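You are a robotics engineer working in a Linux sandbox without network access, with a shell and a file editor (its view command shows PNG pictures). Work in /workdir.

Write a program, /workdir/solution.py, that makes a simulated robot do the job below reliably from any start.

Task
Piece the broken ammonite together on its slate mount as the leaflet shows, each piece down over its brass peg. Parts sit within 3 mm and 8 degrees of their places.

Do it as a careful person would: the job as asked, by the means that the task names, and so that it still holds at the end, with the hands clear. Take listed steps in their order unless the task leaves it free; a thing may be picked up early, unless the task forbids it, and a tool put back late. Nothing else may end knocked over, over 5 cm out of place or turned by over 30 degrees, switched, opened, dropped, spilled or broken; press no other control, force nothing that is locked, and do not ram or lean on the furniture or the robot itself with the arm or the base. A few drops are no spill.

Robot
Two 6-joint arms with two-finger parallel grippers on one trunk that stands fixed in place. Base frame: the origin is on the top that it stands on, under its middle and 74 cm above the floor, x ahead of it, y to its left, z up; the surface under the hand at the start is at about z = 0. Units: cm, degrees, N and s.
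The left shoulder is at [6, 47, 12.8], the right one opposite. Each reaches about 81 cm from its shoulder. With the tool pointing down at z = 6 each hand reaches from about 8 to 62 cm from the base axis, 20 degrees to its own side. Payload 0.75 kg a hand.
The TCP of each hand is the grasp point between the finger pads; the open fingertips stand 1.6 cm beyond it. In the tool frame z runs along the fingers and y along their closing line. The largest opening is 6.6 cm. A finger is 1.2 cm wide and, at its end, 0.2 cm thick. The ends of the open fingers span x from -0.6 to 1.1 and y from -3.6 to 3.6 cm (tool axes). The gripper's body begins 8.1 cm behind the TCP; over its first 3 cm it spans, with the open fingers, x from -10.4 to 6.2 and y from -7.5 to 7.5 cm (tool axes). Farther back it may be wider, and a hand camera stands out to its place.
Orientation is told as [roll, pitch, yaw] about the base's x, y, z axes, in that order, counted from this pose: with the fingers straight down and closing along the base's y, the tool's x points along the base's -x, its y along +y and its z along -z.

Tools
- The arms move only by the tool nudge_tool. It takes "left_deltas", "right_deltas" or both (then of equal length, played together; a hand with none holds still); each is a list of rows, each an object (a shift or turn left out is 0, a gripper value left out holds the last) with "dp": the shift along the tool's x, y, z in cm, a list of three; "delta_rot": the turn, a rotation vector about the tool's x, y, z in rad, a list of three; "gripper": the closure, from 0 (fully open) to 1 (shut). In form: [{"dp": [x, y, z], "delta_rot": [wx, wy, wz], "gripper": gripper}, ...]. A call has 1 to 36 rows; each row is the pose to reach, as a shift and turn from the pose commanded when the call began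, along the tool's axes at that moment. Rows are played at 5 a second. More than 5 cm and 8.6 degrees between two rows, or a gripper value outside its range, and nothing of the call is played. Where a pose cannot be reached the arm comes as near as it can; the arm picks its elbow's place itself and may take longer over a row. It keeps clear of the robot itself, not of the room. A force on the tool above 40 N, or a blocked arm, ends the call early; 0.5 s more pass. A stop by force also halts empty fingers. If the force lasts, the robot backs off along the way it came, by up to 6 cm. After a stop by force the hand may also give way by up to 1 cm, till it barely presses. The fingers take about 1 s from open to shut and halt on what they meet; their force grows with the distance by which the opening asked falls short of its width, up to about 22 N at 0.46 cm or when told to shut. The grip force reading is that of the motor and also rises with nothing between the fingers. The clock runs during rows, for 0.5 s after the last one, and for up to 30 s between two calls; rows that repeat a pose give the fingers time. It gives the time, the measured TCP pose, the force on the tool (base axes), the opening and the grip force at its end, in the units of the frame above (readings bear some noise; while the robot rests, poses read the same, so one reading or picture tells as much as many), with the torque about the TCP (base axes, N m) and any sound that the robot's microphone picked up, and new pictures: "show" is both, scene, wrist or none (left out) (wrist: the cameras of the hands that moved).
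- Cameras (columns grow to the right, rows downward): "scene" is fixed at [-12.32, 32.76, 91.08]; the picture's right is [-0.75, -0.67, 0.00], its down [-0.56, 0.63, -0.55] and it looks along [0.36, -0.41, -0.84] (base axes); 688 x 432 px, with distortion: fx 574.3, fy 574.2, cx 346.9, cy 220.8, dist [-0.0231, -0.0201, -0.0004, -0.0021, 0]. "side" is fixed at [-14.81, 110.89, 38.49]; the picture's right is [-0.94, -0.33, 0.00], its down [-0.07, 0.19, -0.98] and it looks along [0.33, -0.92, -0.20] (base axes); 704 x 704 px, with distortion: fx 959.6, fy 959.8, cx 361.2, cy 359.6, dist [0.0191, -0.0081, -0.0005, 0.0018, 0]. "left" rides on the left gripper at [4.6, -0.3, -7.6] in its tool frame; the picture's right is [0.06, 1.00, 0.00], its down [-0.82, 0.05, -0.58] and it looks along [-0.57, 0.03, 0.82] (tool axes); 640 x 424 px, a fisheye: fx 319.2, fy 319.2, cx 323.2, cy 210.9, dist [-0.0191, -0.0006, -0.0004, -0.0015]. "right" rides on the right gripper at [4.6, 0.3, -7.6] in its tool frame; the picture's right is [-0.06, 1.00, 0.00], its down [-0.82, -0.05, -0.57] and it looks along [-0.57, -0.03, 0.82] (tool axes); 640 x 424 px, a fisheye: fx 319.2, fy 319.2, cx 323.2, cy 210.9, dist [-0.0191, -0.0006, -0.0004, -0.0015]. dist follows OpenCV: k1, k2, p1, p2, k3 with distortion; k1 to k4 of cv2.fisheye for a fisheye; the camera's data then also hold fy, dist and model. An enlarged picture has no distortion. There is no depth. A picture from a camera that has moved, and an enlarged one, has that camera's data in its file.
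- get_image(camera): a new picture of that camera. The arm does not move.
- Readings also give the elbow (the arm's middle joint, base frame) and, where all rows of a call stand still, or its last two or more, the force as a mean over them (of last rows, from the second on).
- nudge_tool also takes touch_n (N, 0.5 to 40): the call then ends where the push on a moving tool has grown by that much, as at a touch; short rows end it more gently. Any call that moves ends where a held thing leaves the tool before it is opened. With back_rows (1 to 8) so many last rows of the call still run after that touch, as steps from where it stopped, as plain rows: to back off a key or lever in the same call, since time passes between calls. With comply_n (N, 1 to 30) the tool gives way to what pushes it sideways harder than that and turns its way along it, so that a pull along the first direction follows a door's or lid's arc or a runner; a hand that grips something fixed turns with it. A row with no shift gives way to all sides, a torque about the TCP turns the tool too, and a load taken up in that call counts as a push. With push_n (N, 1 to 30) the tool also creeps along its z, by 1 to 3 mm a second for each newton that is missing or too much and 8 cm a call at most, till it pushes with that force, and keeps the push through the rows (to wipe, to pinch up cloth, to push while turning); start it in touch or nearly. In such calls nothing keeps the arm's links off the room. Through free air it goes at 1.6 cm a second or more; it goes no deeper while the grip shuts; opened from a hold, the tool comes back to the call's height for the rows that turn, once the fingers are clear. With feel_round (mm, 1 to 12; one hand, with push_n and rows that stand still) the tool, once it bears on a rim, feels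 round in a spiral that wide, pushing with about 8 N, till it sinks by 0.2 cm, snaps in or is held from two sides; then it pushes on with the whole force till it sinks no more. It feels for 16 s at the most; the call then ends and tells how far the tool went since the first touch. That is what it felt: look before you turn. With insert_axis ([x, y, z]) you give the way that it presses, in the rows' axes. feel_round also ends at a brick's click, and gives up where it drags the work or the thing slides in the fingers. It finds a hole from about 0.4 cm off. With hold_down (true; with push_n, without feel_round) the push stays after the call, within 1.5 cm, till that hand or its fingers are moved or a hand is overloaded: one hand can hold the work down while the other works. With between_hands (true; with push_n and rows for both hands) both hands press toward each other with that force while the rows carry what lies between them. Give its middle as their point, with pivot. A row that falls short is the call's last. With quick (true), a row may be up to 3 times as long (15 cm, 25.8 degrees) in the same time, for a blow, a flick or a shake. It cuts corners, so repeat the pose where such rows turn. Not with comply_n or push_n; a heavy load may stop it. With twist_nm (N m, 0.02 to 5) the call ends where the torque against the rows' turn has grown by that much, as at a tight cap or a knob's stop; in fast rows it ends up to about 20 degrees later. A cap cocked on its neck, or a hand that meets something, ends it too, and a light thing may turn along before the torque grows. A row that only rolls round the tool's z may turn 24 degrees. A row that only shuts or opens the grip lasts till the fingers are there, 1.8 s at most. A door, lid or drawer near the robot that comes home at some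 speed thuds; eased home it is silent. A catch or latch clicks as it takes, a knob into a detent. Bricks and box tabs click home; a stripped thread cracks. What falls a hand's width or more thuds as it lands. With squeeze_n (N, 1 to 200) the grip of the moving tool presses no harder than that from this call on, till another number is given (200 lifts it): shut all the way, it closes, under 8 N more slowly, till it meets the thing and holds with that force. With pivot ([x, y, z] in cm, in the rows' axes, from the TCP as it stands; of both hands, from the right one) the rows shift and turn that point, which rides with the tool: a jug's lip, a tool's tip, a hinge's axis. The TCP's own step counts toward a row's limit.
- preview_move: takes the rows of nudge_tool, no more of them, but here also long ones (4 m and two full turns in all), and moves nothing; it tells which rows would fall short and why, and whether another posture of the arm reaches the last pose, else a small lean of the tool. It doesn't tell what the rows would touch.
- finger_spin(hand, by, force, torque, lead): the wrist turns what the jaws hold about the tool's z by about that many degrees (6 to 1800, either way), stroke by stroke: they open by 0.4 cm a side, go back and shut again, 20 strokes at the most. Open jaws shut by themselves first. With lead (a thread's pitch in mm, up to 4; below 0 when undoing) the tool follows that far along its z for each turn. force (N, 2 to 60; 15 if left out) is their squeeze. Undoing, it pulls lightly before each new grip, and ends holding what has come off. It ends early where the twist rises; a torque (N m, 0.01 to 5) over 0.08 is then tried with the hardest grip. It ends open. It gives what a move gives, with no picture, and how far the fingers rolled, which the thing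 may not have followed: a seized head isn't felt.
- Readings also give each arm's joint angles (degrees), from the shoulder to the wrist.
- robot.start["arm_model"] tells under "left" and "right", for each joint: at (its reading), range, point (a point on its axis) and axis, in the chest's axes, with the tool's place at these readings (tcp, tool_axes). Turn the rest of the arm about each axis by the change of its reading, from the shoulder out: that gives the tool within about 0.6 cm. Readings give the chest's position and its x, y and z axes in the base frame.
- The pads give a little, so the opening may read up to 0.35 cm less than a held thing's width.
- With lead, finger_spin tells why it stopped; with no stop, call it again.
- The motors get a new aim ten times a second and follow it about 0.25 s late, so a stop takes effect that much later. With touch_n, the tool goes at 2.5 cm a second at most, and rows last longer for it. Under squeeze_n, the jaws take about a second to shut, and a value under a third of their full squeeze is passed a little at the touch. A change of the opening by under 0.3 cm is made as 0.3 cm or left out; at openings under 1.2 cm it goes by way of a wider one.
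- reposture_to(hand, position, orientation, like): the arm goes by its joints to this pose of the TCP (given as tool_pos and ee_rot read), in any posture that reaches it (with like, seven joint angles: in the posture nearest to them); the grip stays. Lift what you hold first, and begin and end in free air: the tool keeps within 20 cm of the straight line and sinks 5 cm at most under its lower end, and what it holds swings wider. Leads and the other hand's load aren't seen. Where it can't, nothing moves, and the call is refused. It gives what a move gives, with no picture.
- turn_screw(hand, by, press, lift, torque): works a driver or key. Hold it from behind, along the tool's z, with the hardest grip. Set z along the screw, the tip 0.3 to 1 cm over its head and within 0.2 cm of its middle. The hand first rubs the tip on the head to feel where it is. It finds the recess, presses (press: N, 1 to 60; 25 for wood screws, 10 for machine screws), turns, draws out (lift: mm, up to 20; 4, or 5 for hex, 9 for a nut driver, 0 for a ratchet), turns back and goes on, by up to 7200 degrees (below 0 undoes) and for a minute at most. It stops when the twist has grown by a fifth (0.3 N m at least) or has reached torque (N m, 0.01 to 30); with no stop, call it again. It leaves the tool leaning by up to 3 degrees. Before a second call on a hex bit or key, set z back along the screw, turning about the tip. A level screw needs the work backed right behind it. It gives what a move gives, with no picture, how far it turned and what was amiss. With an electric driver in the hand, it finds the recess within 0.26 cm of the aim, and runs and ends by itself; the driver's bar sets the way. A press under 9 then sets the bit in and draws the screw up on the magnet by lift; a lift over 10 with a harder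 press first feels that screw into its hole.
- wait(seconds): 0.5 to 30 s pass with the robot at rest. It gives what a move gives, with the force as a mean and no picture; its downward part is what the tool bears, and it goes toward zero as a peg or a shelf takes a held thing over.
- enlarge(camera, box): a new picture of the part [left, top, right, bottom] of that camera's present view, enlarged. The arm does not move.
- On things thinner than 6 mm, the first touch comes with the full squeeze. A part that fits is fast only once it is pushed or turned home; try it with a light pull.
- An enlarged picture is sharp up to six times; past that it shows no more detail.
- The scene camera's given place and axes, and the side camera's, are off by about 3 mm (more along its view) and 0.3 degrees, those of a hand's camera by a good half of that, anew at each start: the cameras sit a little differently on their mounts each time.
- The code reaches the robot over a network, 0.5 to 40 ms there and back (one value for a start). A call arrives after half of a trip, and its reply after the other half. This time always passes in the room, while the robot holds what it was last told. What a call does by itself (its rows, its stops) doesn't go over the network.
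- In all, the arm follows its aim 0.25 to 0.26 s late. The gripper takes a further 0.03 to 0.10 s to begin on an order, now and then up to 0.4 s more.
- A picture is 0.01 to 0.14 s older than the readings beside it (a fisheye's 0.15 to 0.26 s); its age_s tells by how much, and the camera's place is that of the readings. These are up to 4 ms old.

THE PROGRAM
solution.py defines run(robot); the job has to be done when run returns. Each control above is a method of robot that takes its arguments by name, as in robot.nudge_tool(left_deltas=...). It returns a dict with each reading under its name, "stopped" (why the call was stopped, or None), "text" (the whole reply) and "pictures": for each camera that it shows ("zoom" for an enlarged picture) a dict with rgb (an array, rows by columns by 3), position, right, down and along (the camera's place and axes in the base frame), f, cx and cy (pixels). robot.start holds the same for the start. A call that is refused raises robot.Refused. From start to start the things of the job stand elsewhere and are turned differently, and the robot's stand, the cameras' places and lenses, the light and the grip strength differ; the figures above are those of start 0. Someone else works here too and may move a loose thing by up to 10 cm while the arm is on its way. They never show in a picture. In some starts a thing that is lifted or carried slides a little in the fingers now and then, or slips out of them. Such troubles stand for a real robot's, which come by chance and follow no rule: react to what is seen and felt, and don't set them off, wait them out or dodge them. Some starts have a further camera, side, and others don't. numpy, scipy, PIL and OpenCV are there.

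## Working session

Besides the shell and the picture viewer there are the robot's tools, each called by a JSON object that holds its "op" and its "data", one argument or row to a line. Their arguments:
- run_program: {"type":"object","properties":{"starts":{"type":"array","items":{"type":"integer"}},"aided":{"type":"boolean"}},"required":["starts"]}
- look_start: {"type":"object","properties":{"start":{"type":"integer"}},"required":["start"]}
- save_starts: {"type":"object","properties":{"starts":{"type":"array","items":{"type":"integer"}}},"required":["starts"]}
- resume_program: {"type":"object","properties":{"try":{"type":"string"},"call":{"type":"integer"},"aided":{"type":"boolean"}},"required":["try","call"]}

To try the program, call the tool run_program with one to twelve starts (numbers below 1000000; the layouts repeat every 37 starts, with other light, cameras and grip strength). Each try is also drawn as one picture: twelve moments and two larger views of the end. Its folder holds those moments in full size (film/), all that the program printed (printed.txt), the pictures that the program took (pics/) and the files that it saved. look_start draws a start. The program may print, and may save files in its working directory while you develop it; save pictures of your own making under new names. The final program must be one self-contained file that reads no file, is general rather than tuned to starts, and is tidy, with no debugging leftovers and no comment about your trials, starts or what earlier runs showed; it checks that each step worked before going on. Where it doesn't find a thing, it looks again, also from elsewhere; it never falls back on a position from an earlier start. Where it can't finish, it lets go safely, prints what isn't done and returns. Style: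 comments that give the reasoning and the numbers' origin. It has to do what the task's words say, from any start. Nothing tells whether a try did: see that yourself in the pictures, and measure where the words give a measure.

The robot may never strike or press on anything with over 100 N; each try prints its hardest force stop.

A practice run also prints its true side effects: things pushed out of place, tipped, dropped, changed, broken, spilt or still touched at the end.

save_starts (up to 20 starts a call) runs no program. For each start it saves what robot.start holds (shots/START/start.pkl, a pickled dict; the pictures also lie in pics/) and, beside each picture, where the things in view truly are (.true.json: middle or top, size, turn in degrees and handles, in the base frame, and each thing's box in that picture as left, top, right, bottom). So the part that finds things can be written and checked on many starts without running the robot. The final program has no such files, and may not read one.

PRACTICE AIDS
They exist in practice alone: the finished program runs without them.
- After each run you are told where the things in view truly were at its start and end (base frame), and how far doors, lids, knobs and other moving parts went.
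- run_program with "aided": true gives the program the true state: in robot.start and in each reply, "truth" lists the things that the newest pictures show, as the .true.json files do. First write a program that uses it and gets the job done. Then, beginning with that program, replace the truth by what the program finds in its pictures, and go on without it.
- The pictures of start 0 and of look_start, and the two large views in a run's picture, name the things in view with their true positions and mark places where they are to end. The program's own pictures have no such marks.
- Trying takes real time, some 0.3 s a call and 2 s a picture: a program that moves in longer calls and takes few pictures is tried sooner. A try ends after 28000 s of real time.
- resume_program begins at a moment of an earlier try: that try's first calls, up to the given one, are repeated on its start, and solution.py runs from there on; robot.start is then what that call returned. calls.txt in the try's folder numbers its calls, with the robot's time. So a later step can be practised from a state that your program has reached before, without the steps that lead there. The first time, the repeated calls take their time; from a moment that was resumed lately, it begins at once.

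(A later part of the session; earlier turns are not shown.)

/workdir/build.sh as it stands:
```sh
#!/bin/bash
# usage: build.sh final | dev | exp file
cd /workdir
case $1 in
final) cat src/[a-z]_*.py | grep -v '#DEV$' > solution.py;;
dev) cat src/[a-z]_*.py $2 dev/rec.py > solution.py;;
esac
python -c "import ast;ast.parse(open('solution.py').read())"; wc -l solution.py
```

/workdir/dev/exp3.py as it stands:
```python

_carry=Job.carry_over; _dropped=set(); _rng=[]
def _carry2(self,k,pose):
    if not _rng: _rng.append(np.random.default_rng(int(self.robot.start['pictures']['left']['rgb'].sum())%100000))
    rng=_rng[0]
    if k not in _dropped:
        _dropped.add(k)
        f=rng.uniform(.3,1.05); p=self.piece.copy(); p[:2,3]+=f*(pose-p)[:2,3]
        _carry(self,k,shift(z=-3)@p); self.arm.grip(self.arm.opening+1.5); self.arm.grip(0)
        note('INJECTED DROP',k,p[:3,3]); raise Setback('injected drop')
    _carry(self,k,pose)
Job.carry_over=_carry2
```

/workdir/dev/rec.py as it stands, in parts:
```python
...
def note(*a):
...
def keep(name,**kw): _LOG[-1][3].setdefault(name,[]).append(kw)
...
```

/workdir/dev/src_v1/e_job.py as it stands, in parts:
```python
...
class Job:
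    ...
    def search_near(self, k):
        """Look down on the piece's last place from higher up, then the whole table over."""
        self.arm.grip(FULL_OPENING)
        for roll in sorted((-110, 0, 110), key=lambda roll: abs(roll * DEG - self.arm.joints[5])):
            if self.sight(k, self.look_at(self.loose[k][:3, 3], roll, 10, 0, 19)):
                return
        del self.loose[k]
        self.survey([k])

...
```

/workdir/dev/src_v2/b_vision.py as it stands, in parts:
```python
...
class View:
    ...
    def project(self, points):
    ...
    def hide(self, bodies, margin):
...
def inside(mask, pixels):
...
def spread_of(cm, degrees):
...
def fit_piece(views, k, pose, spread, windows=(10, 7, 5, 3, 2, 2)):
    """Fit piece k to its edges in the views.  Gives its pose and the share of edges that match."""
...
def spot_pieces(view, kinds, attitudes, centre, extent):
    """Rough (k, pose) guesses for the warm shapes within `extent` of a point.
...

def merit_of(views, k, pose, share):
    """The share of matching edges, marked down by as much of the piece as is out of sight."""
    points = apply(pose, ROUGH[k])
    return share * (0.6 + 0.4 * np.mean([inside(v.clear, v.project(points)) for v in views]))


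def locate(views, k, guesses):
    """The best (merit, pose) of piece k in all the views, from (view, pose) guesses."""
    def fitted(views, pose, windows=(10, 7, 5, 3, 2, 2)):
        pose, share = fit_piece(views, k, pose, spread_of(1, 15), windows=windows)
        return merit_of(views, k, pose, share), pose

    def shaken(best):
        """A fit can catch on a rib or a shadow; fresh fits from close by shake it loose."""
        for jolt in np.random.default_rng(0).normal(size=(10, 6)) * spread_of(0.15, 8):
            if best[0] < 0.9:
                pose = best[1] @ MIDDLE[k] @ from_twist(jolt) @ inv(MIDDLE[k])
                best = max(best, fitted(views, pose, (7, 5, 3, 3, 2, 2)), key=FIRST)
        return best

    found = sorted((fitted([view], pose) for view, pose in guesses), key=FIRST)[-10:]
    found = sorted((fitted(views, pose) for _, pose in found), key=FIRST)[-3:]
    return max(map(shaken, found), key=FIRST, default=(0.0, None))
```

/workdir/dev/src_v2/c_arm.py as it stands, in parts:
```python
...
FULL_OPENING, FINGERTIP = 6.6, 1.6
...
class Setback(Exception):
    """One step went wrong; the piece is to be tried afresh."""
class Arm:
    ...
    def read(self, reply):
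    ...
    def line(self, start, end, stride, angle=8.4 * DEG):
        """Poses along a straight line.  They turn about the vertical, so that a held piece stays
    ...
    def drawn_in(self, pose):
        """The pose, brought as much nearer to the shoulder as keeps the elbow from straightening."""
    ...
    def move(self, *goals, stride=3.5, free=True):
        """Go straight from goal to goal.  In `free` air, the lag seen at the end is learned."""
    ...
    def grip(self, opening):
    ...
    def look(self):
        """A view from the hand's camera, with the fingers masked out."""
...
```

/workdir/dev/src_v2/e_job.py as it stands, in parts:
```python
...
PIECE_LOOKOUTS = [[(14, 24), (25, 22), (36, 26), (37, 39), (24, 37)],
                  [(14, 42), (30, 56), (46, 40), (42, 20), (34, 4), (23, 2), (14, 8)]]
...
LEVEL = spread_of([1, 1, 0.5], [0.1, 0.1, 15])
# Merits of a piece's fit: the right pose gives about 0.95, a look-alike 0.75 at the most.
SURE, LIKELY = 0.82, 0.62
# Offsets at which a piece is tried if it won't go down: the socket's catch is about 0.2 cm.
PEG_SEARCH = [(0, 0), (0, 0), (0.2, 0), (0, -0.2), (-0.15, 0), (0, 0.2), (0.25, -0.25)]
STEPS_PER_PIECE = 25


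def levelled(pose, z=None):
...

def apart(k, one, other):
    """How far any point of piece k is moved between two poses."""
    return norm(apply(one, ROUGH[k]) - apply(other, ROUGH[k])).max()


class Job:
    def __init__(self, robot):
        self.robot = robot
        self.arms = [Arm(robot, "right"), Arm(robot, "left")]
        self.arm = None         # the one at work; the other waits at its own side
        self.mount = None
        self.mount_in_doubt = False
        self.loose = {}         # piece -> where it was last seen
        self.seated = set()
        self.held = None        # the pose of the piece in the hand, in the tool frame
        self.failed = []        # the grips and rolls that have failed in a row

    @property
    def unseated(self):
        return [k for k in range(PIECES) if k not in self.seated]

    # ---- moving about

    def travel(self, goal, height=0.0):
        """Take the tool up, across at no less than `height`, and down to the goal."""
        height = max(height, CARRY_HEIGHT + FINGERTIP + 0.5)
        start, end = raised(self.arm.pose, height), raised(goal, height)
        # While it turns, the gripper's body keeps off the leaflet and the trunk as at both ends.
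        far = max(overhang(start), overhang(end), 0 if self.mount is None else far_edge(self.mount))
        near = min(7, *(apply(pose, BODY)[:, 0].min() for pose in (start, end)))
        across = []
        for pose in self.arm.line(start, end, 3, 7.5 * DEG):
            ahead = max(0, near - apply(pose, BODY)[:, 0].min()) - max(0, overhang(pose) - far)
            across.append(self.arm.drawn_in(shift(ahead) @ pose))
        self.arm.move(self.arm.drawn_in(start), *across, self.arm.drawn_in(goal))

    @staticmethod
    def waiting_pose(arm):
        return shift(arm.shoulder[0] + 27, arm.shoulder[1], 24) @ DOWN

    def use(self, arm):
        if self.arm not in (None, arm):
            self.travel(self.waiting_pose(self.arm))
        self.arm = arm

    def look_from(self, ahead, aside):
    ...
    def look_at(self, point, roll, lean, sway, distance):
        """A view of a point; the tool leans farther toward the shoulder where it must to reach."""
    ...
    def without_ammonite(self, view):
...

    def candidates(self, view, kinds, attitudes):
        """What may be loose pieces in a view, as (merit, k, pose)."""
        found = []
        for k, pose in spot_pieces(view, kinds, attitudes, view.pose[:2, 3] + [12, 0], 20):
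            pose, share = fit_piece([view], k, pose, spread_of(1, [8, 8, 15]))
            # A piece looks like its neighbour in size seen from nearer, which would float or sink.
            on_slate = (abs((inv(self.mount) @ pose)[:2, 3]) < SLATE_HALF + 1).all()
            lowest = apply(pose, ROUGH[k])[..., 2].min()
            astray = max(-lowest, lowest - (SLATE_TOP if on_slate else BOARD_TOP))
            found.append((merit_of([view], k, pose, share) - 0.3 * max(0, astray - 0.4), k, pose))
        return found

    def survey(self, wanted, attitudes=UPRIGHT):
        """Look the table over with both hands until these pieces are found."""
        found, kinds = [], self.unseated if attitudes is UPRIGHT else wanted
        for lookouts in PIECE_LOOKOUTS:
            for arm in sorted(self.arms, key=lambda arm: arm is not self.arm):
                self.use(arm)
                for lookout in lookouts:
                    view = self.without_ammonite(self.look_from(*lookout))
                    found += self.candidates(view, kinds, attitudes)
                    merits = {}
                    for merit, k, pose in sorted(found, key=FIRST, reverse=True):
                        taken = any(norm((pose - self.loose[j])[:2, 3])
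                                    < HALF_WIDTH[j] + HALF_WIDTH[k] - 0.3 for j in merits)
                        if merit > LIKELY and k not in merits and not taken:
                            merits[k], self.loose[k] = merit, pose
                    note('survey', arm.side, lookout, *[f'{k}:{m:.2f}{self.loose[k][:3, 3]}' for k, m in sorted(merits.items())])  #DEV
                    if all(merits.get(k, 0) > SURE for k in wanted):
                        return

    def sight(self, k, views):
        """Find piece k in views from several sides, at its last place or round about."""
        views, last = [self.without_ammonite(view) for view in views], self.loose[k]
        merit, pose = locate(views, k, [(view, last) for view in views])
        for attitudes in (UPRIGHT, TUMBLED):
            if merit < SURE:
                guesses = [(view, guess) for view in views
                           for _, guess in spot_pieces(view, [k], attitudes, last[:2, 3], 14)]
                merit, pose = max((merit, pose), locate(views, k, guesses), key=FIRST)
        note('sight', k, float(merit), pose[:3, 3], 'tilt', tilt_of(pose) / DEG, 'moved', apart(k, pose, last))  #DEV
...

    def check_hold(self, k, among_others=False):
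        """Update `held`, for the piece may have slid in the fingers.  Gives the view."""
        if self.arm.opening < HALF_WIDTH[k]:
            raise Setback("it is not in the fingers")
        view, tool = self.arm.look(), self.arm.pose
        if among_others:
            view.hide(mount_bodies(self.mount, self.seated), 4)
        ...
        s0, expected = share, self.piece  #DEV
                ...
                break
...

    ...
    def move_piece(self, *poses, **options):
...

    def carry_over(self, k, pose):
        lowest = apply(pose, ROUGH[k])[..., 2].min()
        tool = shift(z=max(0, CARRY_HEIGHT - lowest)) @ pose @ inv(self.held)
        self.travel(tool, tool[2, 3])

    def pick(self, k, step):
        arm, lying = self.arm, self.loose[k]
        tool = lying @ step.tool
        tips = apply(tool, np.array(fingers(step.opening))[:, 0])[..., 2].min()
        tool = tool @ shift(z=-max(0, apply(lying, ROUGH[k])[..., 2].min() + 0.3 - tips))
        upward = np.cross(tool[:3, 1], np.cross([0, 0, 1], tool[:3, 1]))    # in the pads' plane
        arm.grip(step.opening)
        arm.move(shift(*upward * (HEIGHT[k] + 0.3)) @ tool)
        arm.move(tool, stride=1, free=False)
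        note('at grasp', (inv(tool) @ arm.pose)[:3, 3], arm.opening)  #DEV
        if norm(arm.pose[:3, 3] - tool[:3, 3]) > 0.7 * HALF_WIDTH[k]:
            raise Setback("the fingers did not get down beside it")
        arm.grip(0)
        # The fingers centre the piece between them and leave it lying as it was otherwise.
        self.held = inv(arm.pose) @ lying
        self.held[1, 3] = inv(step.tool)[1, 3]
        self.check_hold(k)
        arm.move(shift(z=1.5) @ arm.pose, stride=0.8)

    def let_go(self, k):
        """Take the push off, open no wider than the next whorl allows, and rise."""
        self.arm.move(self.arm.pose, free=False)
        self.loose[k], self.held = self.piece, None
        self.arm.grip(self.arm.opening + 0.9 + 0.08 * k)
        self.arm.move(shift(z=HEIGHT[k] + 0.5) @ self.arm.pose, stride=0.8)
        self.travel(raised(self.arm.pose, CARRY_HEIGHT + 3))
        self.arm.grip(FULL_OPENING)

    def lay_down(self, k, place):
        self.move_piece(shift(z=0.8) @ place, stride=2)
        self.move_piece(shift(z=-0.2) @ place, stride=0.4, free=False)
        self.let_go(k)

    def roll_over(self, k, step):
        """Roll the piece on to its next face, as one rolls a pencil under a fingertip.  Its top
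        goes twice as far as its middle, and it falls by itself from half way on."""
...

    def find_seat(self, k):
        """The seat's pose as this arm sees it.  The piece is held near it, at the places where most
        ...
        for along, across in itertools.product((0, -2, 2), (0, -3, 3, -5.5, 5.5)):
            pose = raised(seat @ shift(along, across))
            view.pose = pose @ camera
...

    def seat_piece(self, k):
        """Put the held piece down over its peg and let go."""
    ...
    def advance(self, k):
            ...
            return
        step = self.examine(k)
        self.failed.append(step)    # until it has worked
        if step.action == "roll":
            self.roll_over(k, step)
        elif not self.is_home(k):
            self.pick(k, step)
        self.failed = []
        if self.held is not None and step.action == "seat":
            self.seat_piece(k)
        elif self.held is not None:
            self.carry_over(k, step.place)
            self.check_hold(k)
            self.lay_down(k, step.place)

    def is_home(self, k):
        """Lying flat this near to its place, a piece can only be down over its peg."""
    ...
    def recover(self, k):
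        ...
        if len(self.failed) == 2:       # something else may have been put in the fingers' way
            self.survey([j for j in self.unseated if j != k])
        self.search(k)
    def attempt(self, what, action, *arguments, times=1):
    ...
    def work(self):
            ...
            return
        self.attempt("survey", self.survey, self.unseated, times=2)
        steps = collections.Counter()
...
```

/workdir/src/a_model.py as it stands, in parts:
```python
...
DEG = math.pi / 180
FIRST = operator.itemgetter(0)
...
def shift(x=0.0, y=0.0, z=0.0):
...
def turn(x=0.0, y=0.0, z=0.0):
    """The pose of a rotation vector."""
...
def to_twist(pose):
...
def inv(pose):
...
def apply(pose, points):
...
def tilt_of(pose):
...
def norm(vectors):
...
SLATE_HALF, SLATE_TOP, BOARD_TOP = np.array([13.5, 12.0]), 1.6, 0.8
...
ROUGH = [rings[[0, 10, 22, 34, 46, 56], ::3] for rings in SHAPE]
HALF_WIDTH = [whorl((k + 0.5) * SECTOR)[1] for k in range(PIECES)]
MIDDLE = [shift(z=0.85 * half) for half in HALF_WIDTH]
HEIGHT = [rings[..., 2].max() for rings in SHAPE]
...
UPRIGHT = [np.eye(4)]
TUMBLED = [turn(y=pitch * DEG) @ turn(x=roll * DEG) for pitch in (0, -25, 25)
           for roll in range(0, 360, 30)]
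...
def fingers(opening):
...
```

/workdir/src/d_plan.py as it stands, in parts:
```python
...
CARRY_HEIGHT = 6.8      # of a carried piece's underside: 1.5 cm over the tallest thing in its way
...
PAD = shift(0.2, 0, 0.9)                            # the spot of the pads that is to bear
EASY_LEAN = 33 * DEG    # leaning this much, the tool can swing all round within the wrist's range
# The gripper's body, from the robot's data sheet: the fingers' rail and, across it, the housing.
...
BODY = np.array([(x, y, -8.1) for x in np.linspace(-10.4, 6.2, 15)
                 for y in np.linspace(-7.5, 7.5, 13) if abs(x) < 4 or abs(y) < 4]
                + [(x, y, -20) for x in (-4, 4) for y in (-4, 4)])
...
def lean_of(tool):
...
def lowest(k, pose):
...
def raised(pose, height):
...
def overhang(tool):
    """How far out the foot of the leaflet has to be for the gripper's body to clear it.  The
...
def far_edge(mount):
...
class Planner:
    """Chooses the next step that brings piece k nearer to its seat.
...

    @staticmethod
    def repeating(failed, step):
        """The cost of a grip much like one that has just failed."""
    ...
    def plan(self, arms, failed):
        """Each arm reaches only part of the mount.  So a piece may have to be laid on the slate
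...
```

```bash
cd /workdir; sed -i 's/EASY_LEAN = 33/EASY_LEAN = 27/' src/d_plan.py; python - <<'E'
p='src/e_job.py'; s=open(p).read()
def rep(a,b,new):
    global s
    i=s.index(a); j=s.index(b,i); s=s[:i]+new+s[j:]
rep("# Merits of a piece's fit","# Offsets at which",'''# Merits of a piece's fit: the right pose gives about 0.95, a look-alike 0.8 at the most.
SURE, LIKELY = 0.82, 0.62
''')
s=s.replace("STEPS_PER_PIECE = 25\n","""STANDOFF = shift(z=-6)  # this far back along the fingers they are clear of any piece
STEPS_PER_PIECE, SURVEYS = 16, 8
""")
s=s.replace("        self.failed = []        # the grips and rolls that have failed in a row\n","""        self.failed = []        # the grips that have failed in a row
        self.surveys = 0
""")
rep("    def travel(","    @staticmethod\n    def waiting_pose",'''    @property
    def free_air(self):
        """The height above which nothing is in the way, not even a piece that stands on end."""
        tops = [apply(pose, ROUGH[k])[..., 2].max() + 1.5 for k, pose in self.loose.items()]
        return max([CARRY_HEIGHT] + tops)

    def travel(self, goal, hanging=FINGERTIP + 0.5):
        """Take the tool up, across and down to the goal, with this much hanging below it."""
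        start, end = (raised(pose, self.free_air + hanging) for pose in (self.arm.pose, goal))
        # While it turns, the gripper's body keeps off the leaflet and the trunk as at both ends.
        far = max(overhang(start), overhang(end), 0 if self.mount is None else far_edge(self.mount))
        near = min(7, *(apply(pose, BODY)[:, 0].min() for pose in (start, end)))
        poses = [start]
        for one, other in ((start, eased(start)), (eased(start), eased(end)), (eased(end), end)):
            for pose in self.arm.line(one, other, 3, 7.5 * DEG) if one is not other else ():
                ahead = max(0, near - apply(pose, BODY)[:, 0].min()) - max(0, overhang(pose) - far)
                poses.append(shift(ahead) @ pose)
        self.arm.move(*map(self.arm.drawn_in, poses + [goal]))

''')
s=s.replace('''def apart(k''','''def eased(tool):
    """The tool's pose with no more than an easy lean."""
    excess, axis = lean_of(tool) - EASY_LEAN, np.cross(tool[2, :3], [0, 0, 1])
    return tool @ turn(*excess * axis / norm(axis)) if excess > 0 else tool


def apart(k''')
rep("    def candidates(","    def check_hold(",'''    def candidates(self, view, kinds, attitudes):
        """What may be loose pieces in a view, as (merit, k, pose)."""
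        found = []
        for k, pose in spot_pieces(view, kinds, attitudes, view.pose[:2, 3] + [12, 0], 20):
            pose, share = fit_piece([view], k, pose, spread_of(1, [8, 8, 15]))
            # A piece looks like its neighbour in size seen from nearer, which would float or sink.
            on_slate = (abs((inv(self.mount) @ pose)[:2, 3]) < SLATE_HALF + 1).all()
            astray = max(-lowest(k, pose), lowest(k, pose) - (SLATE_TOP if on_slate else BOARD_TOP))
            found.append((merit_of([view], k, pose, share) - 0.3 * max(0, astray - 0.4), k, pose))
        return found

    def table_views(self):
        for lookouts in PIECE_LOOKOUTS:
            for arm in sorted(self.arms, key=lambda arm: arm is not self.arm):
                self.use(arm)
                for lookout in lookouts:
                    yield self.without_ammonite(self.look_from(*lookout))

    def survey(self, fallen=()):
        """Look the table over until every loose piece is found, each at a place of its own."""
        self.surveys += 1
        if self.surveys > SURVEYS:
            raise Setback("it is nowhere to be seen")
        found = []
        for view in self.table_views():
            found += self.candidates(view, self.unseated, UPRIGHT)
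            found += self.candidates(view, fallen, TUMBLED) if fallen else []
            places, sure = {}, 0
            for merit, k, pose in sorted(found, key=FIRST, reverse=True):
                taken = any(norm((pose @ MIDDLE[k] - other @ MIDDLE[j])[:2, 3])
                            < HALF_WIDTH[j] + HALF_WIDTH[k] - 0.3 for j, other in places.items())
                if merit > (SURE if k in self.loose else LIKELY) and k not in places and not taken:
                    places[k] = pose
                    sure += merit > SURE
            note('survey', self.arm.side, sure, *[f'{k}:{m[:3, 3]}' for k, m in sorted(places.items())])  #DEV
            if sure == len(self.unseated):
                break
        self.loose.update(places)

    def sight(self, k, views):
        """The merit and pose of piece k in views from several sides: at its last place, or else
        among the shapes round about that are not other pieces."""
        views, last = [self.without_ammonite(view) for view in views], self.loose[k]
        merit, pose = locate(views, k, [(view, last) for view in views])
        if merit < SURE:
            for j in set(self.loose) - {k}:
                other, share = fit_piece(views, j, self.loose[j], spread_of(1, 15))
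                if share > SURE:
                    for view in views:
                        view.hide([apply(other, ROUGH[j])], 2)
        for attitudes in (UPRIGHT, TUMBLED):
            if merit < SURE:
                guesses = [(view, guess) for view in views
                           for _, guess in spot_pieces(view, [k], attitudes, last[:2, 3], 14)]
                merit, pose = locate(views, k, guesses + [(view, pose) for view in views])
        note('sight', k, float(merit), pose[:3, 3], 'tilt', tilt_of(pose) / DEG, 'roll', math.atan2(pose[2, 1], pose[2, 2]) / DEG, 'moved', apart(k, pose, last))  #DEV
        if tilt_of(pose) < 20 * DEG:     # a small tilt is mostly the fit's error
            flat, share = fit_piece(views, k, levelled(pose), LEVEL)
            pose = flat if merit_of(views, k, flat, share) > merit - 0.06 else pose
        keep('held', k=k, pose=pose)  #DEV
        # A poor fit still counts where it bears out what was seen before.
        return merit + (SURE - LIKELY) * (apart(k, pose, last) < 0.7), pose

    def search(self, k):
        """Look down on the piece's last place from three sides, then the whole table over."""
        merit = 0.0
        if k in self.loose:
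            point = (self.loose[k] @ MIDDLE[k])[:3, 3]
            rolls = (-110, 0, 110) if self.arm.joints[5] < 0 else (110, 0, -110)
            merit, pose = self.sight(k, [self.look_at(point, roll, 10, 0, 16) for roll in rolls])
            if merit > LIKELY:
                self.loose[k] = pose
        if merit < SURE:
            self.survey([k])

    def examine(self, k):
        """Plan the next step, and fix the piece's pose from two sides on the way down to it."""
        for _ in range(4):
            if k not in self.loose:
                raise Setback("it has not been seen")
            expected = self.loose[k]
            step = Planner(self.mount, self.seated, self.loose, k).plan(self.arms, self.failed)
            note('PLAN', k, step.arm.side, 'lean', lean_of(expected @ step.tool) / DEG, 'opening', step.opening, *(['seat'] if step.place is None else [step.place[:3, 3], 'tilt', tilt_of(step.place) / DEG]))  #DEV
            self.use(step.arm)
            self.travel(expected @ step.tool @ STANDOFF @ shift(0, 4, -3))
            first = self.arm.look()
            self.arm.move(self.arm.drawn_in(expected @ step.tool @ STANDOFF))
            merit, pose = self.sight(k, [first, self.arm.look()])
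            if merit < SURE:
                self.search(k)
                continue
            self.loose[k] = pose
            if apart(k, pose, expected) < 1.5:
                return step
        raise Setback("its pose is not the same from one look to the next")

''')
rep("    def carry_over(","    def find_seat(",'''    def carry_over(self, k, pose):
        tool = pose @ inv(self.held)
        hanging = max(tool[2, 3] - lowest(k, pose), self.arm.pose[2, 3] - lowest(k, self.piece))
        self.travel(shift(z=max(0, CARRY_HEIGHT - lowest(k, pose))) @ tool, hanging)

    def pick(self, k, step):
        arm, lying = self.arm, self.loose[k]
        tool = lying @ step.tool
        tips = apply(tool, np.array(fingers(step.opening))[:, 0])[..., 2].min()
        tool = tool @ shift(z=-max(0, lowest(k, lying) + 0.3 - tips))
        arm.grip(step.opening)
        arm.move(tool @ shift(z=-HEIGHT[k] - 0.3))
        arm.move(tool, stride=1, free=False)
        note('at grasp', (inv(tool) @ arm.pose)[:3, 3], arm.opening)  #DEV
        if norm(arm.pose[:3, 3] - tool[:3, 3]) > 0.7 * HALF_WIDTH[k]:
            raise Setback("the fingers did not get down beside it")
        arm.grip(0)
        # The fingers centre the piece between them and leave it lying as it was otherwise.
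        self.held = inv(arm.pose) @ lying
        self.held[1, 3] += ((inv(step.tool) - self.held) @ MIDDLE[k])[1, 3]
        self.check_hold(k)
        arm.move(shift(z=1.5) @ arm.pose, stride=0.8)

    def let_go(self, k):
        """Take the push off, open no wider than the next whorl allows, and draw the fingers back."""
        arm = self.arm
        arm.move(arm.pose, free=False)
        self.loose[k], self.held = self.piece, None
        arm.grip(arm.opening + 0.9 + 0.08 * k)
        if abs(arm.pose[2, 1]) > 0.7:   # a tipped piece sinks off the lower finger as that slides out
            self.loose[k] = levelled(self.loose[k], SLATE_TOP)
            arm.move(shift(*-2 * HALF_WIDTH[k] * arm.pose[:2, 2]) @ arm.pose, stride=0.3, free=False)
        arm.move(arm.drawn_in(arm.pose @ STANDOFF), stride=0.8)
        self.travel(raised(arm.pose, CARRY_HEIGHT + 3))
        arm.grip(FULL_OPENING)

    def lay_down(self, k, place):
        self.move_piece(shift(z=0.8) @ place, stride=2)
        self.move_piece(shift(z=-0.2) @ place, stride=0.4, free=False)
        note('laid', to_twist(inv(place) @ self.piece) / spread_of(1, 1), (self.piece - place)[2, 3])  #DEV
        self.let_go(k)

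''')
s=s.replace("pose = raised(seat @ shift(along, across))","pose = raised(seat @ shift(along, across), CARRY_HEIGHT)")
rep("        step = self.examine(k)\n","    def is_home",'''        step = self.examine(k)
        if self.is_home(k):
            return
        self.failed.append(step)    # until it has worked
        self.pick(k, step)
        self.failed = []
        if step.place is None:
            self.seat_piece(k)
        else:
            self.carry_over(k, step.place)
            self.check_hold(k)
            self.lay_down(k, step.place)

''')
s=s.replace("            self.survey([j for j in self.unseated if j != k])","            self.survey([k])")
s=s.replace('self.attempt("survey", self.survey, self.unseated, times=2)','self.attempt("survey", self.survey, times=2)')
open(p,'w').write(s)

p='src/b_vision.py'; s=open(p).read()
rep("def merit_of(","def locate(",'''def merit_of(views, k, pose, share):
    """The share of matching edges, marked down by as much of the piece as is out of sight."""
    points = apply(pose, ROUGH[k])
    return share * (0.6 + 0.4 * np.mean([inside(v.clear, v.project(points)) for v in views]))


''')
open(p,'w').write(s)
E
sed -n '/def sight/,/def search/p' src/e_job.py | head -5
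```

```text
    def sight(self, k, views):
        """The merit and pose of piece k in views from several sides: at its last place, or else
        among the shapes round about that are not other pieces."""
        views, last = [self.without_ammonite(view) for view in views], self.loose[k]
        merit, pose = locate(views, k, [(view, last) for view in views])
```

```bash
cd /workdir; python - <<'E'
p='src/e_job.py'; s=open(p).read()
def rep(a,b,new):
    global s
    i=s.index(a); j=s.index(b,i); s=s[:i]+new+s[j:]
rep("    def candidates(","    def table_views",'''    def astray(self, k, pose):
        """A mark-down for a pose that is sunk in the ground or floats over a board.  A piece looks
        much like its neighbour in size seen from nearer or farther, which would do just that."""
        points = apply(pose, ROUGH[k])
        on_slate = (abs(apply(inv(self.mount), points)[..., :2]) < SLATE_HALF - 0.5).all(-1)
        gap = (points[..., 2] - SLATE_TOP * on_slate).min()
        return 0.3 * max(0, -gap - 0.4, 0 if on_slate.any() else gap - BOARD_TOP - 0.4)

    def candidates(self, view, kinds, attitudes):
        """What may be loose pieces in a view, as (merit, k, pose)."""
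        found = []
        for k, pose in spot_pieces(view, kinds, attitudes, view.pose[:2, 3] + [12, 0], 20):
            pose, share = fit_piece([view], k, pose, spread_of(1, [8, 8, 15]))
            found.append((merit_of([view], k, pose, share) - self.astray(k, pose), k, pose))
        return found

''')
rep("        if merit < SURE:\n            for j in set","        note('sight'",'''        if merit < SURE:
            for j in set(self.loose) - {k}:
                other, share = fit_piece(views, j, self.loose[j], spread_of(1, 15))
                for view in views if share > SURE else ():
                    view.hide([apply(other, ROUGH[j])], 2)
            merit, pose = locate(views, k, [(view, last) for view in views])
        for attitudes in (UPRIGHT, TUMBLED):
            if merit < SURE:
                guesses = [(view, guess) for view in views
                           for _, guess in spot_pieces(view, [k], attitudes, last[:2, 3], 14)]
                merit, pose = max((merit, pose), locate(views, k, guesses), key=FIRST)
''')
s=s.replace("        return merit + (SURE - LIKELY) * (apart(k, pose, last) < 0.7), pose","        return merit - self.astray(k, pose) + (SURE - LIKELY) * (apart(k, pose, last) < 0.7), pose")
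s=s.replace('''        arm.move(arm.drawn_in(arm.pose @ STANDOFF), stride=0.8)
        self.travel(raised(arm.pose, CARRY_HEIGHT + 3))
''','''        clear = arm.pose @ STANDOFF
        arm.move(arm.drawn_in(clear), arm.drawn_in(shift(z=1) @ clear), stride=0.8)
''')
open(p,'w').write(s)
E
./build.sh dev dev/exp3.py; python -m pyflakes solution.py 2>&1 | head
```

```text
1415 solution.py
python3.13: No module named pyflakes
```

{"op": "run_program", "data": {
  "starts": [116,117,118],
  "aided": true
}}

```text
start 116: the program ran to its end; ended at 2684 s after 1154 calls; force stops 0; side effects: none; picture: runs/011_start116/film.png
truly, at the start (base frame, cm): slate mount middle [32.5, -1.0, 1.8], turned -90.0 degrees; ammonite piece middle [43.0, -32.9, 2.8], turned 33.0 degrees; ammonite piece middle [45.2, 33.9, 2.7], turned -84.0 degrees; ammonite piece middle [34.7, 29.5, 2.5], turned 68.0 degrees; ammonite piece middle [13.4, -18.9, 1.6], turned 100.0 degrees; ammonite piece middle [29.5, -24.0, 2.2], turned 65.0 degrees; ammonite piece middle [44.7, 17.9, 2.1], turned 98.0 degrees; ammonite piece middle [25.7, -34.7, 2.0], turned -30.0 degrees; ammonite piece middle [26.5, 22.9, 1.9], turned -44.0 degrees; ammonite piece middle [37.1, 16.5, 1.8], turned -122.0 degrees; ammonite leaflet middle [59.5, -1.3, 13.3], turned -87.0 degrees; fossil board middle [33.5, 26.5, 0.4], turned -90.0 degrees; fossil board middle [33.5, -28.5, 0.4], turned -90.0 degrees
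truly, at the end (base frame, cm): slate mount middle [32.5, -1.0, 1.8], turned -90.0 degrees; ammonite piece middle [26.7, -5.4, 3.6], turned 128.0 degrees; ammonite piece middle [25.7, 2.4, 3.5], turned 76.0 degrees; ammonite piece middle [30.6, 7.5, 3.3], turned 26.0 degrees; ammonite piece middle [36.9, 6.8, 3.2], turned -27.0 degrees; ammonite piece middle [39.9, 1.9, 3.0], turned -78.0 degrees; ammonite piece middle [38.1, -2.9, 2.9], turned -131.0 degrees; ammonite piece middle [33.7, -4.3, 2.8], turned 177.0 degrees; ammonite piece middle [30.3, -2.0, 2.7], turned 124.0 degrees; ammonite piece middle [30.1, 1.7, 2.6], turned 75.0 degrees; duster middle [29.7, -54.6, 2.3], its own corners [[35.3, -53.7, 0.1], [30.0, -63.4, 0.8], [25.6, -63.2, 0.1], [31.3, -43.8, 0.9]], 19% lying open; fossil board middle [33.5, -28.5, 0.4], turned -90.0 degrees; fossil board middle [33.5, 26.5, 0.4], turned -90.0 degrees
piece 1: the left arm was stopped: stopped in row 9 (left hand): the held thing left the tool; the commanded pose is now the measured one
piece 1: it does not seem to sit in its outline
piece 2: injected drop
piece 3: injected drop
piece 4: injected drop
piece 5: injected drop
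piece 6: injected drop
piece 7: injected drop
piece 7: the right arm was stopped: stopped in row 10 (right hand): the held thing left the tool; the commanded pose is now the measured one
piece 7: its pose is not the same from one look to the next
piece 7: it is nowhere to be seen
piece 7: it is nowhere to be seen
piece 7: it is nowhere to be seen
piece 8: injected drop
piece 9: injected drop
All nine pieces sit on their pegs.
calls 1155 pics 432 cpu 624

start 117: the program ran to its end; ended at 800 s after 316 calls; force stops 0; side effects: none; picture: runs/011_start117/film.png
truly, at the start (base frame, cm): slate mount middle [29.8, -1.5, 1.8], turned -88.0 degrees; ammonite piece middle [40.8, -35.9, 2.8], turned -38.0 degrees; ammonite piece middle [40.4, 31.8, 2.7], turned 61.0 degrees; ammonite piece middle [26.5, 20.1, 2.5], turned 132.0 degrees; ammonite piece middle [17.8, -21.2, 2.0], turned -133.0 degrees; ammonite piece middle [27.0, -26.8, 2.2], turned 44.0 degrees; ammonite piece middle [42.2, 21.2, 2.1], turned 82.0 degrees; ammonite piece middle [25.7, -34.7, 2.0], turned -30.0 degrees; ammonite piece middle [31.0, 28.8, 1.9], turned 79.0 degrees; ammonite piece middle [35.0, 17.7, 1.8], turned 28.0 degrees; fossil board middle [33.3, 26.2, 0.4], turned -88.0 degrees; ammonite leaflet middle [60.1, -0.3, 13.3], turned -93.0 degrees; fossil board middle [33.5, -28.5, 0.4], turned -90.0 degrees
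truly, at the end (base frame, cm): slate mount middle [29.8, -1.5, 1.8], turned -88.0 degrees; ammonite piece middle [40.8, -35.9, 2.8], turned -38.0 degrees; ammonite piece middle [40.4, 31.8, 2.7], turned 61.0 degrees; ammonite piece middle [26.5, 20.2, 2.5], turned 135.0 degrees; ammonite piece middle [17.8, -21.2, 2.0], turned -133.0 degrees; ammonite piece middle [27.0, -26.8, 2.2], turned 44.0 degrees; ammonite piece middle [42.2, 21.2, 2.1], turned 82.0 degrees; ammonite piece middle [25.7, -34.7, 2.0], turned -30.0 degrees; ammonite piece middle [31.0, 28.8, 1.9], turned 79.0 degrees; ammonite piece middle [32.9, 13.4, 1.0], turned -4.0 degrees; duster middle [29.7, -54.6, 2.3], its own corners [[35.3, -53.7, 0.1], [30.0, -63.4, 0.8], [25.6, -63.2, 0.1], [31.3, -43.8, 0.9]], 19% lying open; fossil board middle [33.5, -28.5, 0.4], turned -90.0 degrees; fossil board middle [33.3, 26.2, 0.4], turned -88.0 degrees
piece 1: injected drop
piece 1: the fingers did not get down beside it
piece 1: the fingers did not get down beside it
piece 1: the fingers did not get down beside it
piece 1: the fingers did not get down beside it
piece 1: the fingers did not get down beside it
piece 1: the fingers did not get down beside it
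piece 1: the fingers did not get down beside it
piece 1: the fingers did not get down beside it
piece 1: the fingers did not get down beside it
piece 1: the fingers did not get down beside it
piece 1: the fingers did not get down beside it
piece 1: the fingers did not get down beside it
piece 1: the fingers did not get down beside it
piece 1: the fingers did not get down beside it
piece 1: the fingers did not get down beside it
Not done: pieces [1, 2, 3, 4, 5, 6, 7, 8, 9] (1 is the smallest) are not seated.
calls 317 pics 113 cpu 126

start 118: the program ran to its end; ended at 2291 s after 945 calls; force stops 0; side effects: none; picture: runs/011_start118/film.png
truly, at the start (base frame, cm): slate mount middle [32.5, -6.0, 1.8], turned -90.0 degrees; ammonite piece middle [47.4, -39.8, 2.7], turned 57.0 degrees; ammonite piece middle [42.4, 25.3, 2.7], turned -114.0 degrees; ammonite piece middle [26.7, 15.5, 2.5], turned 111.0 degrees; ammonite piece middle [25.2, -25.7, 2.4], turned 172.0 degrees; ammonite piece middle [43.1, -24.9, 2.2], turned 20.0 degrees; ammonite piece middle [40.5, 14.2, 2.1], turned 75.0 degrees; ammonite piece middle [25.7, -39.7, 2.0], turned -30.0 degrees; ammonite piece middle [28.8, 27.1, 1.9], turned 14.0 degrees; ammonite piece middle [34.5, 18.1, 1.8], turned -71.0 degrees; fossil board middle [33.2, 22.9, 0.4], turned -86.0 degrees; ammonite leaflet middle [60.3, -2.7, 13.3], turned -84.0 degrees; fossil board middle [33.5, -33.5, 0.4], turned -90.0 degrees
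truly, at the end (base frame, cm): slate mount middle [32.5, -6.0, 1.8], turned -90.0 degrees; ammonite piece middle [47.4, -39.8, 2.7], turned 57.0 degrees; ammonite piece middle [42.4, 25.3, 2.7], turned -114.0 degrees; ammonite piece middle [26.7, 15.8, 2.5], turned 111.0 degrees; ammonite piece middle [33.2, -3.6, 4.9], turned 175.0 degrees; ammonite piece middle [39.9, -3.1, 3.0], turned -80.0 degrees; ammonite piece middle [38.1, -8.0, 2.9], turned -131.0 degrees; ammonite piece middle [33.7, -9.4, 2.8], turned 177.0 degrees; ammonite piece middle [30.3, -7.0, 2.7], turned 125.0 degrees; ammonite piece middle [30.0, -3.3, 2.6], turned 73.0 degrees; duster middle [29.7, -59.6, 2.3], its own corners [[35.3, -58.7, 0.1], [30.0, -68.4, 0.8], [25.6, -68.2, 0.1], [31.3, -48.8, 0.9]], 19% lying open; fossil board middle [33.5, -33.5, 0.4], turned -90.0 degrees; fossil board middle [33.2, 22.9, 0.4], turned -86.0 degrees
piece 1: injected drop
piece 1: the left arm was stopped: stopped in row 5 (left hand): the held thing left the tool; the commanded pose is now the measured one
piece 1: the right arm was stopped: stopped in row 5 (right hand): the held thing left the tool; the commanded pose is now the measured one
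piece 2: injected drop
piece 2: the fingers did not get down beside it
piece 2: the fingers did not get down beside it
piece 3: injected drop
piece 4: injected drop
piece 4: the right arm was stopped: stopped in row 4 (right hand): the held thing left the tool; the commanded pose is now the measured one
piece 4: the left arm was stopped: stopped in row 6 (left hand): the held thing left the tool; the commanded pose is now the measured one
piece 5: injected drop
piece 5: what the fingers hold does not look like it
piece 6: injected drop
piece 6: it is nowhere to be seen
piece 6: it is nowhere to be seen
piece 6: it is nowhere to be seen
piece 6: it is nowhere to be seen
piece 6: it is nowhere to be seen
Not done: pieces [6, 7, 8, 9] (1 is the smallest) are not seated.
calls 946 pics 353 cpu 598
```

```bash
cd /workdir; grep -v -E "survey|over |in hand|mount |down |calibrated|inspect" runs/011_start116/notes.txt | cut -c1-150 | sed -n 1,140p
```

```text
[50] PLAN 0 left lean 2.55 opening 4.12 seat
[54] sight 0 0.99 [37.65 16.07  0.76] tilt 0.15 roll 0.15 moved 0.57
[57] at grasp [-0.04 -0.06  0.05] 4.10
[62] STOPPED stopped in row 9 (left hand): the held thing left the tool; the commanded pose is now the measured one
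[62] SETBACK piece 1 the left arm was stopped: stopped in row 9 (left hand): the held thing left the tool; the commanded pose is now the measured one
[70] sight 0 0.92 [34.42 10.59  1.58] tilt 1.13 roll -1.06 moved 4.23
[70] PLAN 0 left lean 0.00 opening 4.12 seat
[75] sight 0 0.99 [34.34 10.61  1.61] tilt 0.99 roll 0.95 moved 0.10
[78] at grasp [ 0.07 -0.05  0.01] 4.10
[97] sits 0 [-0.05  0.    0.04 -0.09  0.01  0.89] 0.57
[97] SETBACK piece 1 it does not seem to sit in its outline
[105] sight 0 0.81 [30.05  1.74  1.56] tilt 10.83 roll -9.85 moved 0.51
[105] PLAN 0 left lean 9.22 opening 4.12 seat
[109] sight 0 0.84 [30.22  1.68  1.56] tilt 3.78 roll 3.78 moved 0.51
[109] PLAN 1 left lean 22.16 opening 4.29 seat
[113] sight 1 1.00 [27.3  22.91  0.81] tilt 0.80 roll -0.36 moved 0.31
[116] at grasp [-0.01 -0.02 -0.05] 4.29
[123] INJECTED DROP 1 [30.15 -1.14  1.82]
[123] SETBACK piece 2 injected drop
[131] sight 1 0.96 [26.17  0.72  3.73] tilt 176.24 roll -179.71 moved 6.05
[131] PLAN 1 left lean 38.24 opening 4.29 [30.16 -9.26  3.63] tilt 90.00
[136] sight 1 0.92 [26.1   0.72  3.7 ] tilt 176.21 roll -179.64 moved 0.08
[139] at grasp [ 0.26 -0.16 -0.54] 4.18
[147] laid [-0.01 -0.02  0.11 -0.1   0.58  0.28] -0.00
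[151] PLAN 1 right lean 39.87 opening 4.29 [ 32.64 -10.12   1.6 ] tilt 0.00
[156] sight 1 0.90 [30.52 -9.21  3.75] tilt 89.83 roll -89.60 moved 0.42
[159] at grasp [-0.06  0.08 -0.03] 4.29
[166] laid [-0.11 -0.03  0.01 -0.34  0.27  0.25] 0.01
[170] PLAN 1 right lean 0.35 opening 4.29 seat
[175] sight 1 0.81 [32.77 -9.85  1.44] tilt 6.50 roll -5.73 moved 0.44
[178] at grasp [0.02 0.13 0.03] 4.29
[196] sits 1 [-0.03  0.04  0.05 -0.01  0.01  0.03] 0.95
[196] PLAN 2 right lean 7.00 opening 4.48 seat
[200] sight 2 0.97 [ 26.22 -34.63   0.9 ] tilt 1.17 roll -0.70 moved 0.80
[203] at grasp [0.17 0.17 0.05] 4.45
[210] INJECTED DROP 2 [32.87 -8.58  2.19]
[210] SETBACK piece 3 injected drop
[218] sight 2 0.91 [31.81 -9.61  1.58] tilt 3.72 roll 3.36 moved 1.49
[218] PLAN 2 right lean 0.01 opening 4.48 seat
[223] sight 2 0.98 [31.9  -9.6   1.65] tilt 0.68 roll -0.28 moved 0.16
[226] at grasp [ 0.18 -0.05 -0.05] 4.48
[244] sits 2 [-0.09 -0.    0.06  0.02  0.02  0.54] 0.94
[244] PLAN 3 left lean 20.80 opening 4.70 seat
[249] sight 3 0.99 [44.94 17.62  0.92] tilt 0.41 roll 0.36 moved 0.37
[252] at grasp [-0.02  0.   -0.21] 4.67
[259] INJECTED DROP 3 [34.12  0.31  2.21]
[259] SETBACK piece 4 injected drop
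[267] sight 3 0.84 [39.05  4.88  4.05] tilt 177.70 roll 179.45 moved 11.19
[267] PLAN 3 left lean 9.75 opening 3.50 [ 30.75 -10.03   4.22] tilt 180.00
[271] sight 3 0.92 [39.08  4.82  4.21] tilt 178.96 roll 179.49 moved 0.32
[274] at grasp [-0.18  0.07  0.33] 3.53
[282] laid [ 0.1  -0.12  0.02  0.1   0.08  0.05] -0.02
[286] PLAN 3 right lean 53.91 opening 4.70 [ 29.61 -10.02   4.11] tilt 90.00
[292] sight 3 0.98 [30.77 -9.9   4.04] tilt 178.34 roll -179.87 moved 0.34
[295] at grasp [-0.05 -0.05 -0.17] 4.71
[303] laid [ 0.05 -0.06  0.08  0.33  0.27  0.34] 0.08
[307] PLAN 3 right lean 55.91 opening 4.70 [ 38.75 -10.08   1.6 ] tilt 0.00
[311] sight 3 0.95 [29.61 -9.2   4.11] tilt 89.97 roll -89.92 moved 0.93
[314] at grasp [ 0.06 -0.01  0.01] 4.67
[321] laid [-0.16 -0.1   0.12 -0.16  0.31  0.36] 0.12
[325] PLAN 3 right lean 0.43 opening 4.70 seat
[329] sight 3 1.00 [38.84 -9.85  1.71] tilt 0.81 roll 0.81 moved 0.11
[332] at grasp [ 0.01 -0.01  0.03] 4.71
[344] BLOCKED
[357] sits 3 [0.02 0.07 0.13 0.02 0.05 0.02] 0.93
[357] PLAN 4 right lean 15.00 opening 4.93 seat
[361] sight 4 0.48 [ 29.32 -23.84   0.92] tilt 1.09 roll 0.55 moved 0.27
[367] sight 4 0.94 [ 27.24 -30.28   0.9 ] tilt 3.98 roll -3.93 moved 6.95
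[367] PLAN 4 right lean 11.98 opening 4.93 seat
[371] sight 4 0.95 [ 27.29 -30.36   0.87] tilt 2.96 roll -2.78 moved 0.19
[374] at grasp [ 0.06 -0.07 -0.01] 4.90
[381] INJECTED DROP 4 [ 32.2  -21.2    2.11]
[381] SETBACK piece 5 injected drop
[389] sight 4 0.92 [ 38.24 -27.9    2.26] tilt 95.99 roll 96.02 moved 10.34
[389] PLAN 4 right lean 6.01 opening 4.93 [ 38.67 -10.84   2.38] tilt 39.00
[393] sight 4 0.94 [ 38.28 -27.87   2.34] tilt 95.83 roll 95.87 moved 0.12
[396] at grasp [-0.09 -0.02 -0.05] 4.94
[403] laid [-0.04  0.04 -0.05 -0.16  0.09 -0.24] -0.02
[408] PLAN 4 right lean 12.00 opening 4.93 seat
[413] sight 4 0.98 [ 38.68 -11.24   1.68] tilt 0.85 roll 0.81 moved 0.48
[416] at grasp [ 0.02 -0.15 -0.17] 4.90
[434] sits 4 [-0.01 -0.01  0.16  0.05  0.16  0.27] 0.95
[434] PLAN 5 right lean 2.94 opening 5.20 [ 24.6  -10.02   1.6 ] tilt 0.00
[438] sight 5 0.96 [ 13.16 -18.84   0.03] tilt 0.45 roll 0.42 moved 0.23
[441] at grasp [-0.08  0.05  0.02] 5.21
[447] INJECTED DROP 5 [ 22.55 -11.65   1.19]
[447] SETBACK piece 6 injected drop
[455] sight 5 0.86 [ 22.13 -11.82   1.62] tilt 3.86 roll -3.74 moved 0.36
[455] PLAN 5 left lean 11.99 opening 5.20 seat
[460] sight 5 0.94 [ 22.2  -11.77   1.74] tilt 0.20 roll -0.17 moved 0.15
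[463] at grasp [-0.07 -0.03 -0.02] 5.17
[481] sits 5 [-0.04 -0.01  0.13  0.01  0.05  0.08] 0.96
[481] PLAN 6 left lean 0.98 opening 5.49 seat
[485] sight 6 0.98 [34.88 29.78  0.9 ] tilt 1.37 roll -1.35 moved 0.21
[488] at grasp [-0.05  0.01 -0.  ] 5.47
[495] INJECTED DROP 6 [32.27 24.34  1.88]
[495] SETBACK piece 7 injected drop
[503] sight 6 0.94 [28.5  28.13  4.01] tilt 178.43 roll -179.28 moved 12.26
[503] PLAN 6 left lean 46.53 opening 5.49 [27.94 -8.75  5.06] tilt 90.00
[507] sight 6 0.98 [28.48 28.03  3.98] tilt 177.88 roll -179.92 moved 0.13
[510] at grasp [-0.12  0.06 -0.02] 5.51
[518] laid [ 0.1  -0.01  0.06  0.03  0.33  0.22] 0.10
[522] PLAN 6 right lean 50.49 opening 5.49 [ 30.67 -10.05   1.6 ] tilt 0.00
[529] sight 6 0.42 [27.75  4.46  5.95] tilt 129.44 roll 134.90 moved 21.33
[535] sight 6 0.88 [31.56 -6.51  5.11] tilt 89.69 roll -89.27 moved 4.34
[535] PLAN 6 right lean 50.42 opening 5.49 [ 30.67 -10.05   1.6 ] tilt 0.00
[540] sight 6 0.84 [31.69 -6.54  5.16] tilt 89.70 roll -89.29 moved 0.18
[543] at grasp [ 0.03  0.13 -0.03] 5.47
[550] laid [ 0.01 -0.05  0.07 -0.41  0.25  0.25] 0.07
[554] PLAN 6 right lean 18.21 opening 5.49 seat
[558] sight 6 1.00 [ 30.64 -10.01   1.75] tilt 1.56 roll 1.39 moved 0.20
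[561] at grasp [0.04 0.09 0.12] 5.51
[566] STOPPED stopped in row 10 (right hand): the held thing left the tool; the commanded pose is now the measured one
[566] SETBACK piece 7 the right arm was stopped: stopped in row 10 (right hand): the held thing left the tool; the commanded pose is now the measured 
[574] sight 6 0.40 [32.55  0.04  2.79] tilt 23.34 roll -7.11 moved 4.67
[624] PLAN 6 left lean 12.00 opening 5.49 seat
[629] sight 6 0.24 [30.98  0.4   0.46] tilt 52.03 roll -12.15 moved 5.28
[635] sight 6 0.38 [31.64  1.14  1.15] tilt 43.76 roll -22.78 moved 4.65
[685] PLAN 6 left lean 12.00 opening 5.49 seat
[689] sight 6 0.15 [32.11  1.38 -0.53] tilt 8.60 roll 8.39 moved 4.25
[695] sight 6 0.38 [32.11  1.24  1.26] tilt 29.24 roll -11.88 moved 4.18
[745] PLAN 6 left lean 12.00 opening 5.49 seat
[749] sight 6 0.34 [31.96  0.62  2.83] tilt 39.38 roll -24.42 moved 6.41
[755] sight 6 0.33 [31.67  0.51  1.79] tilt 44.17 roll -0.32 moved 4.67
[805] PLAN 6 left lean 12.00 opening 5.49 seat
[809] sight 6 0.24 [32.39  1.7   0.48] tilt 23.79 roll 2.65 moved 3.36
[815] sight 6 0.29 [33.17  1.39  1.22] tilt 12.61 roll 4.98 moved 2.75
[865] SETBACK piece 7 its pose is not the same from one look to the next
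[873] sight 6 0.30 [31.72  1.75 -0.26] tilt 42.15 roll -15.69 moved 5.23
[923] PLAN 6 left lean 12.00 opening 5.49 seat
[927] sight 6 0.22 [31.97  2.08 -0.61] tilt 6.50 roll -5.42 moved 3.32
[933] sight 6 0.41 [32.87  0.61  0.14] tilt 34.84 roll -2.51 moved 5.02
[983] PLAN 6 left lean 12.00 opening 5.49 seat
[987] sight 6 0.42 [32.16 -0.29  2.15] tilt 17.26 roll -16.05 moved 4.65
[993] sight 6 0.45 [31.43 -0.16  4.07] tilt 83.51 roll -53.80 moved 7.95
[993] SETBACK piece 7 it is nowhere to be seen
[1001] sight 6 0.43 [31.39 -1.78  0.47] tilt 60.19 roll 0.48 moved 6.59
[1001] SETBACK piece 7 it is nowhere to be seen
[1009] sight 6 0.68 [31.62 -1.05  3.31] tilt 18.09 roll -7.22 moved 5.40
[1009] SETBACK piece 7 it is nowhere to be seen
```

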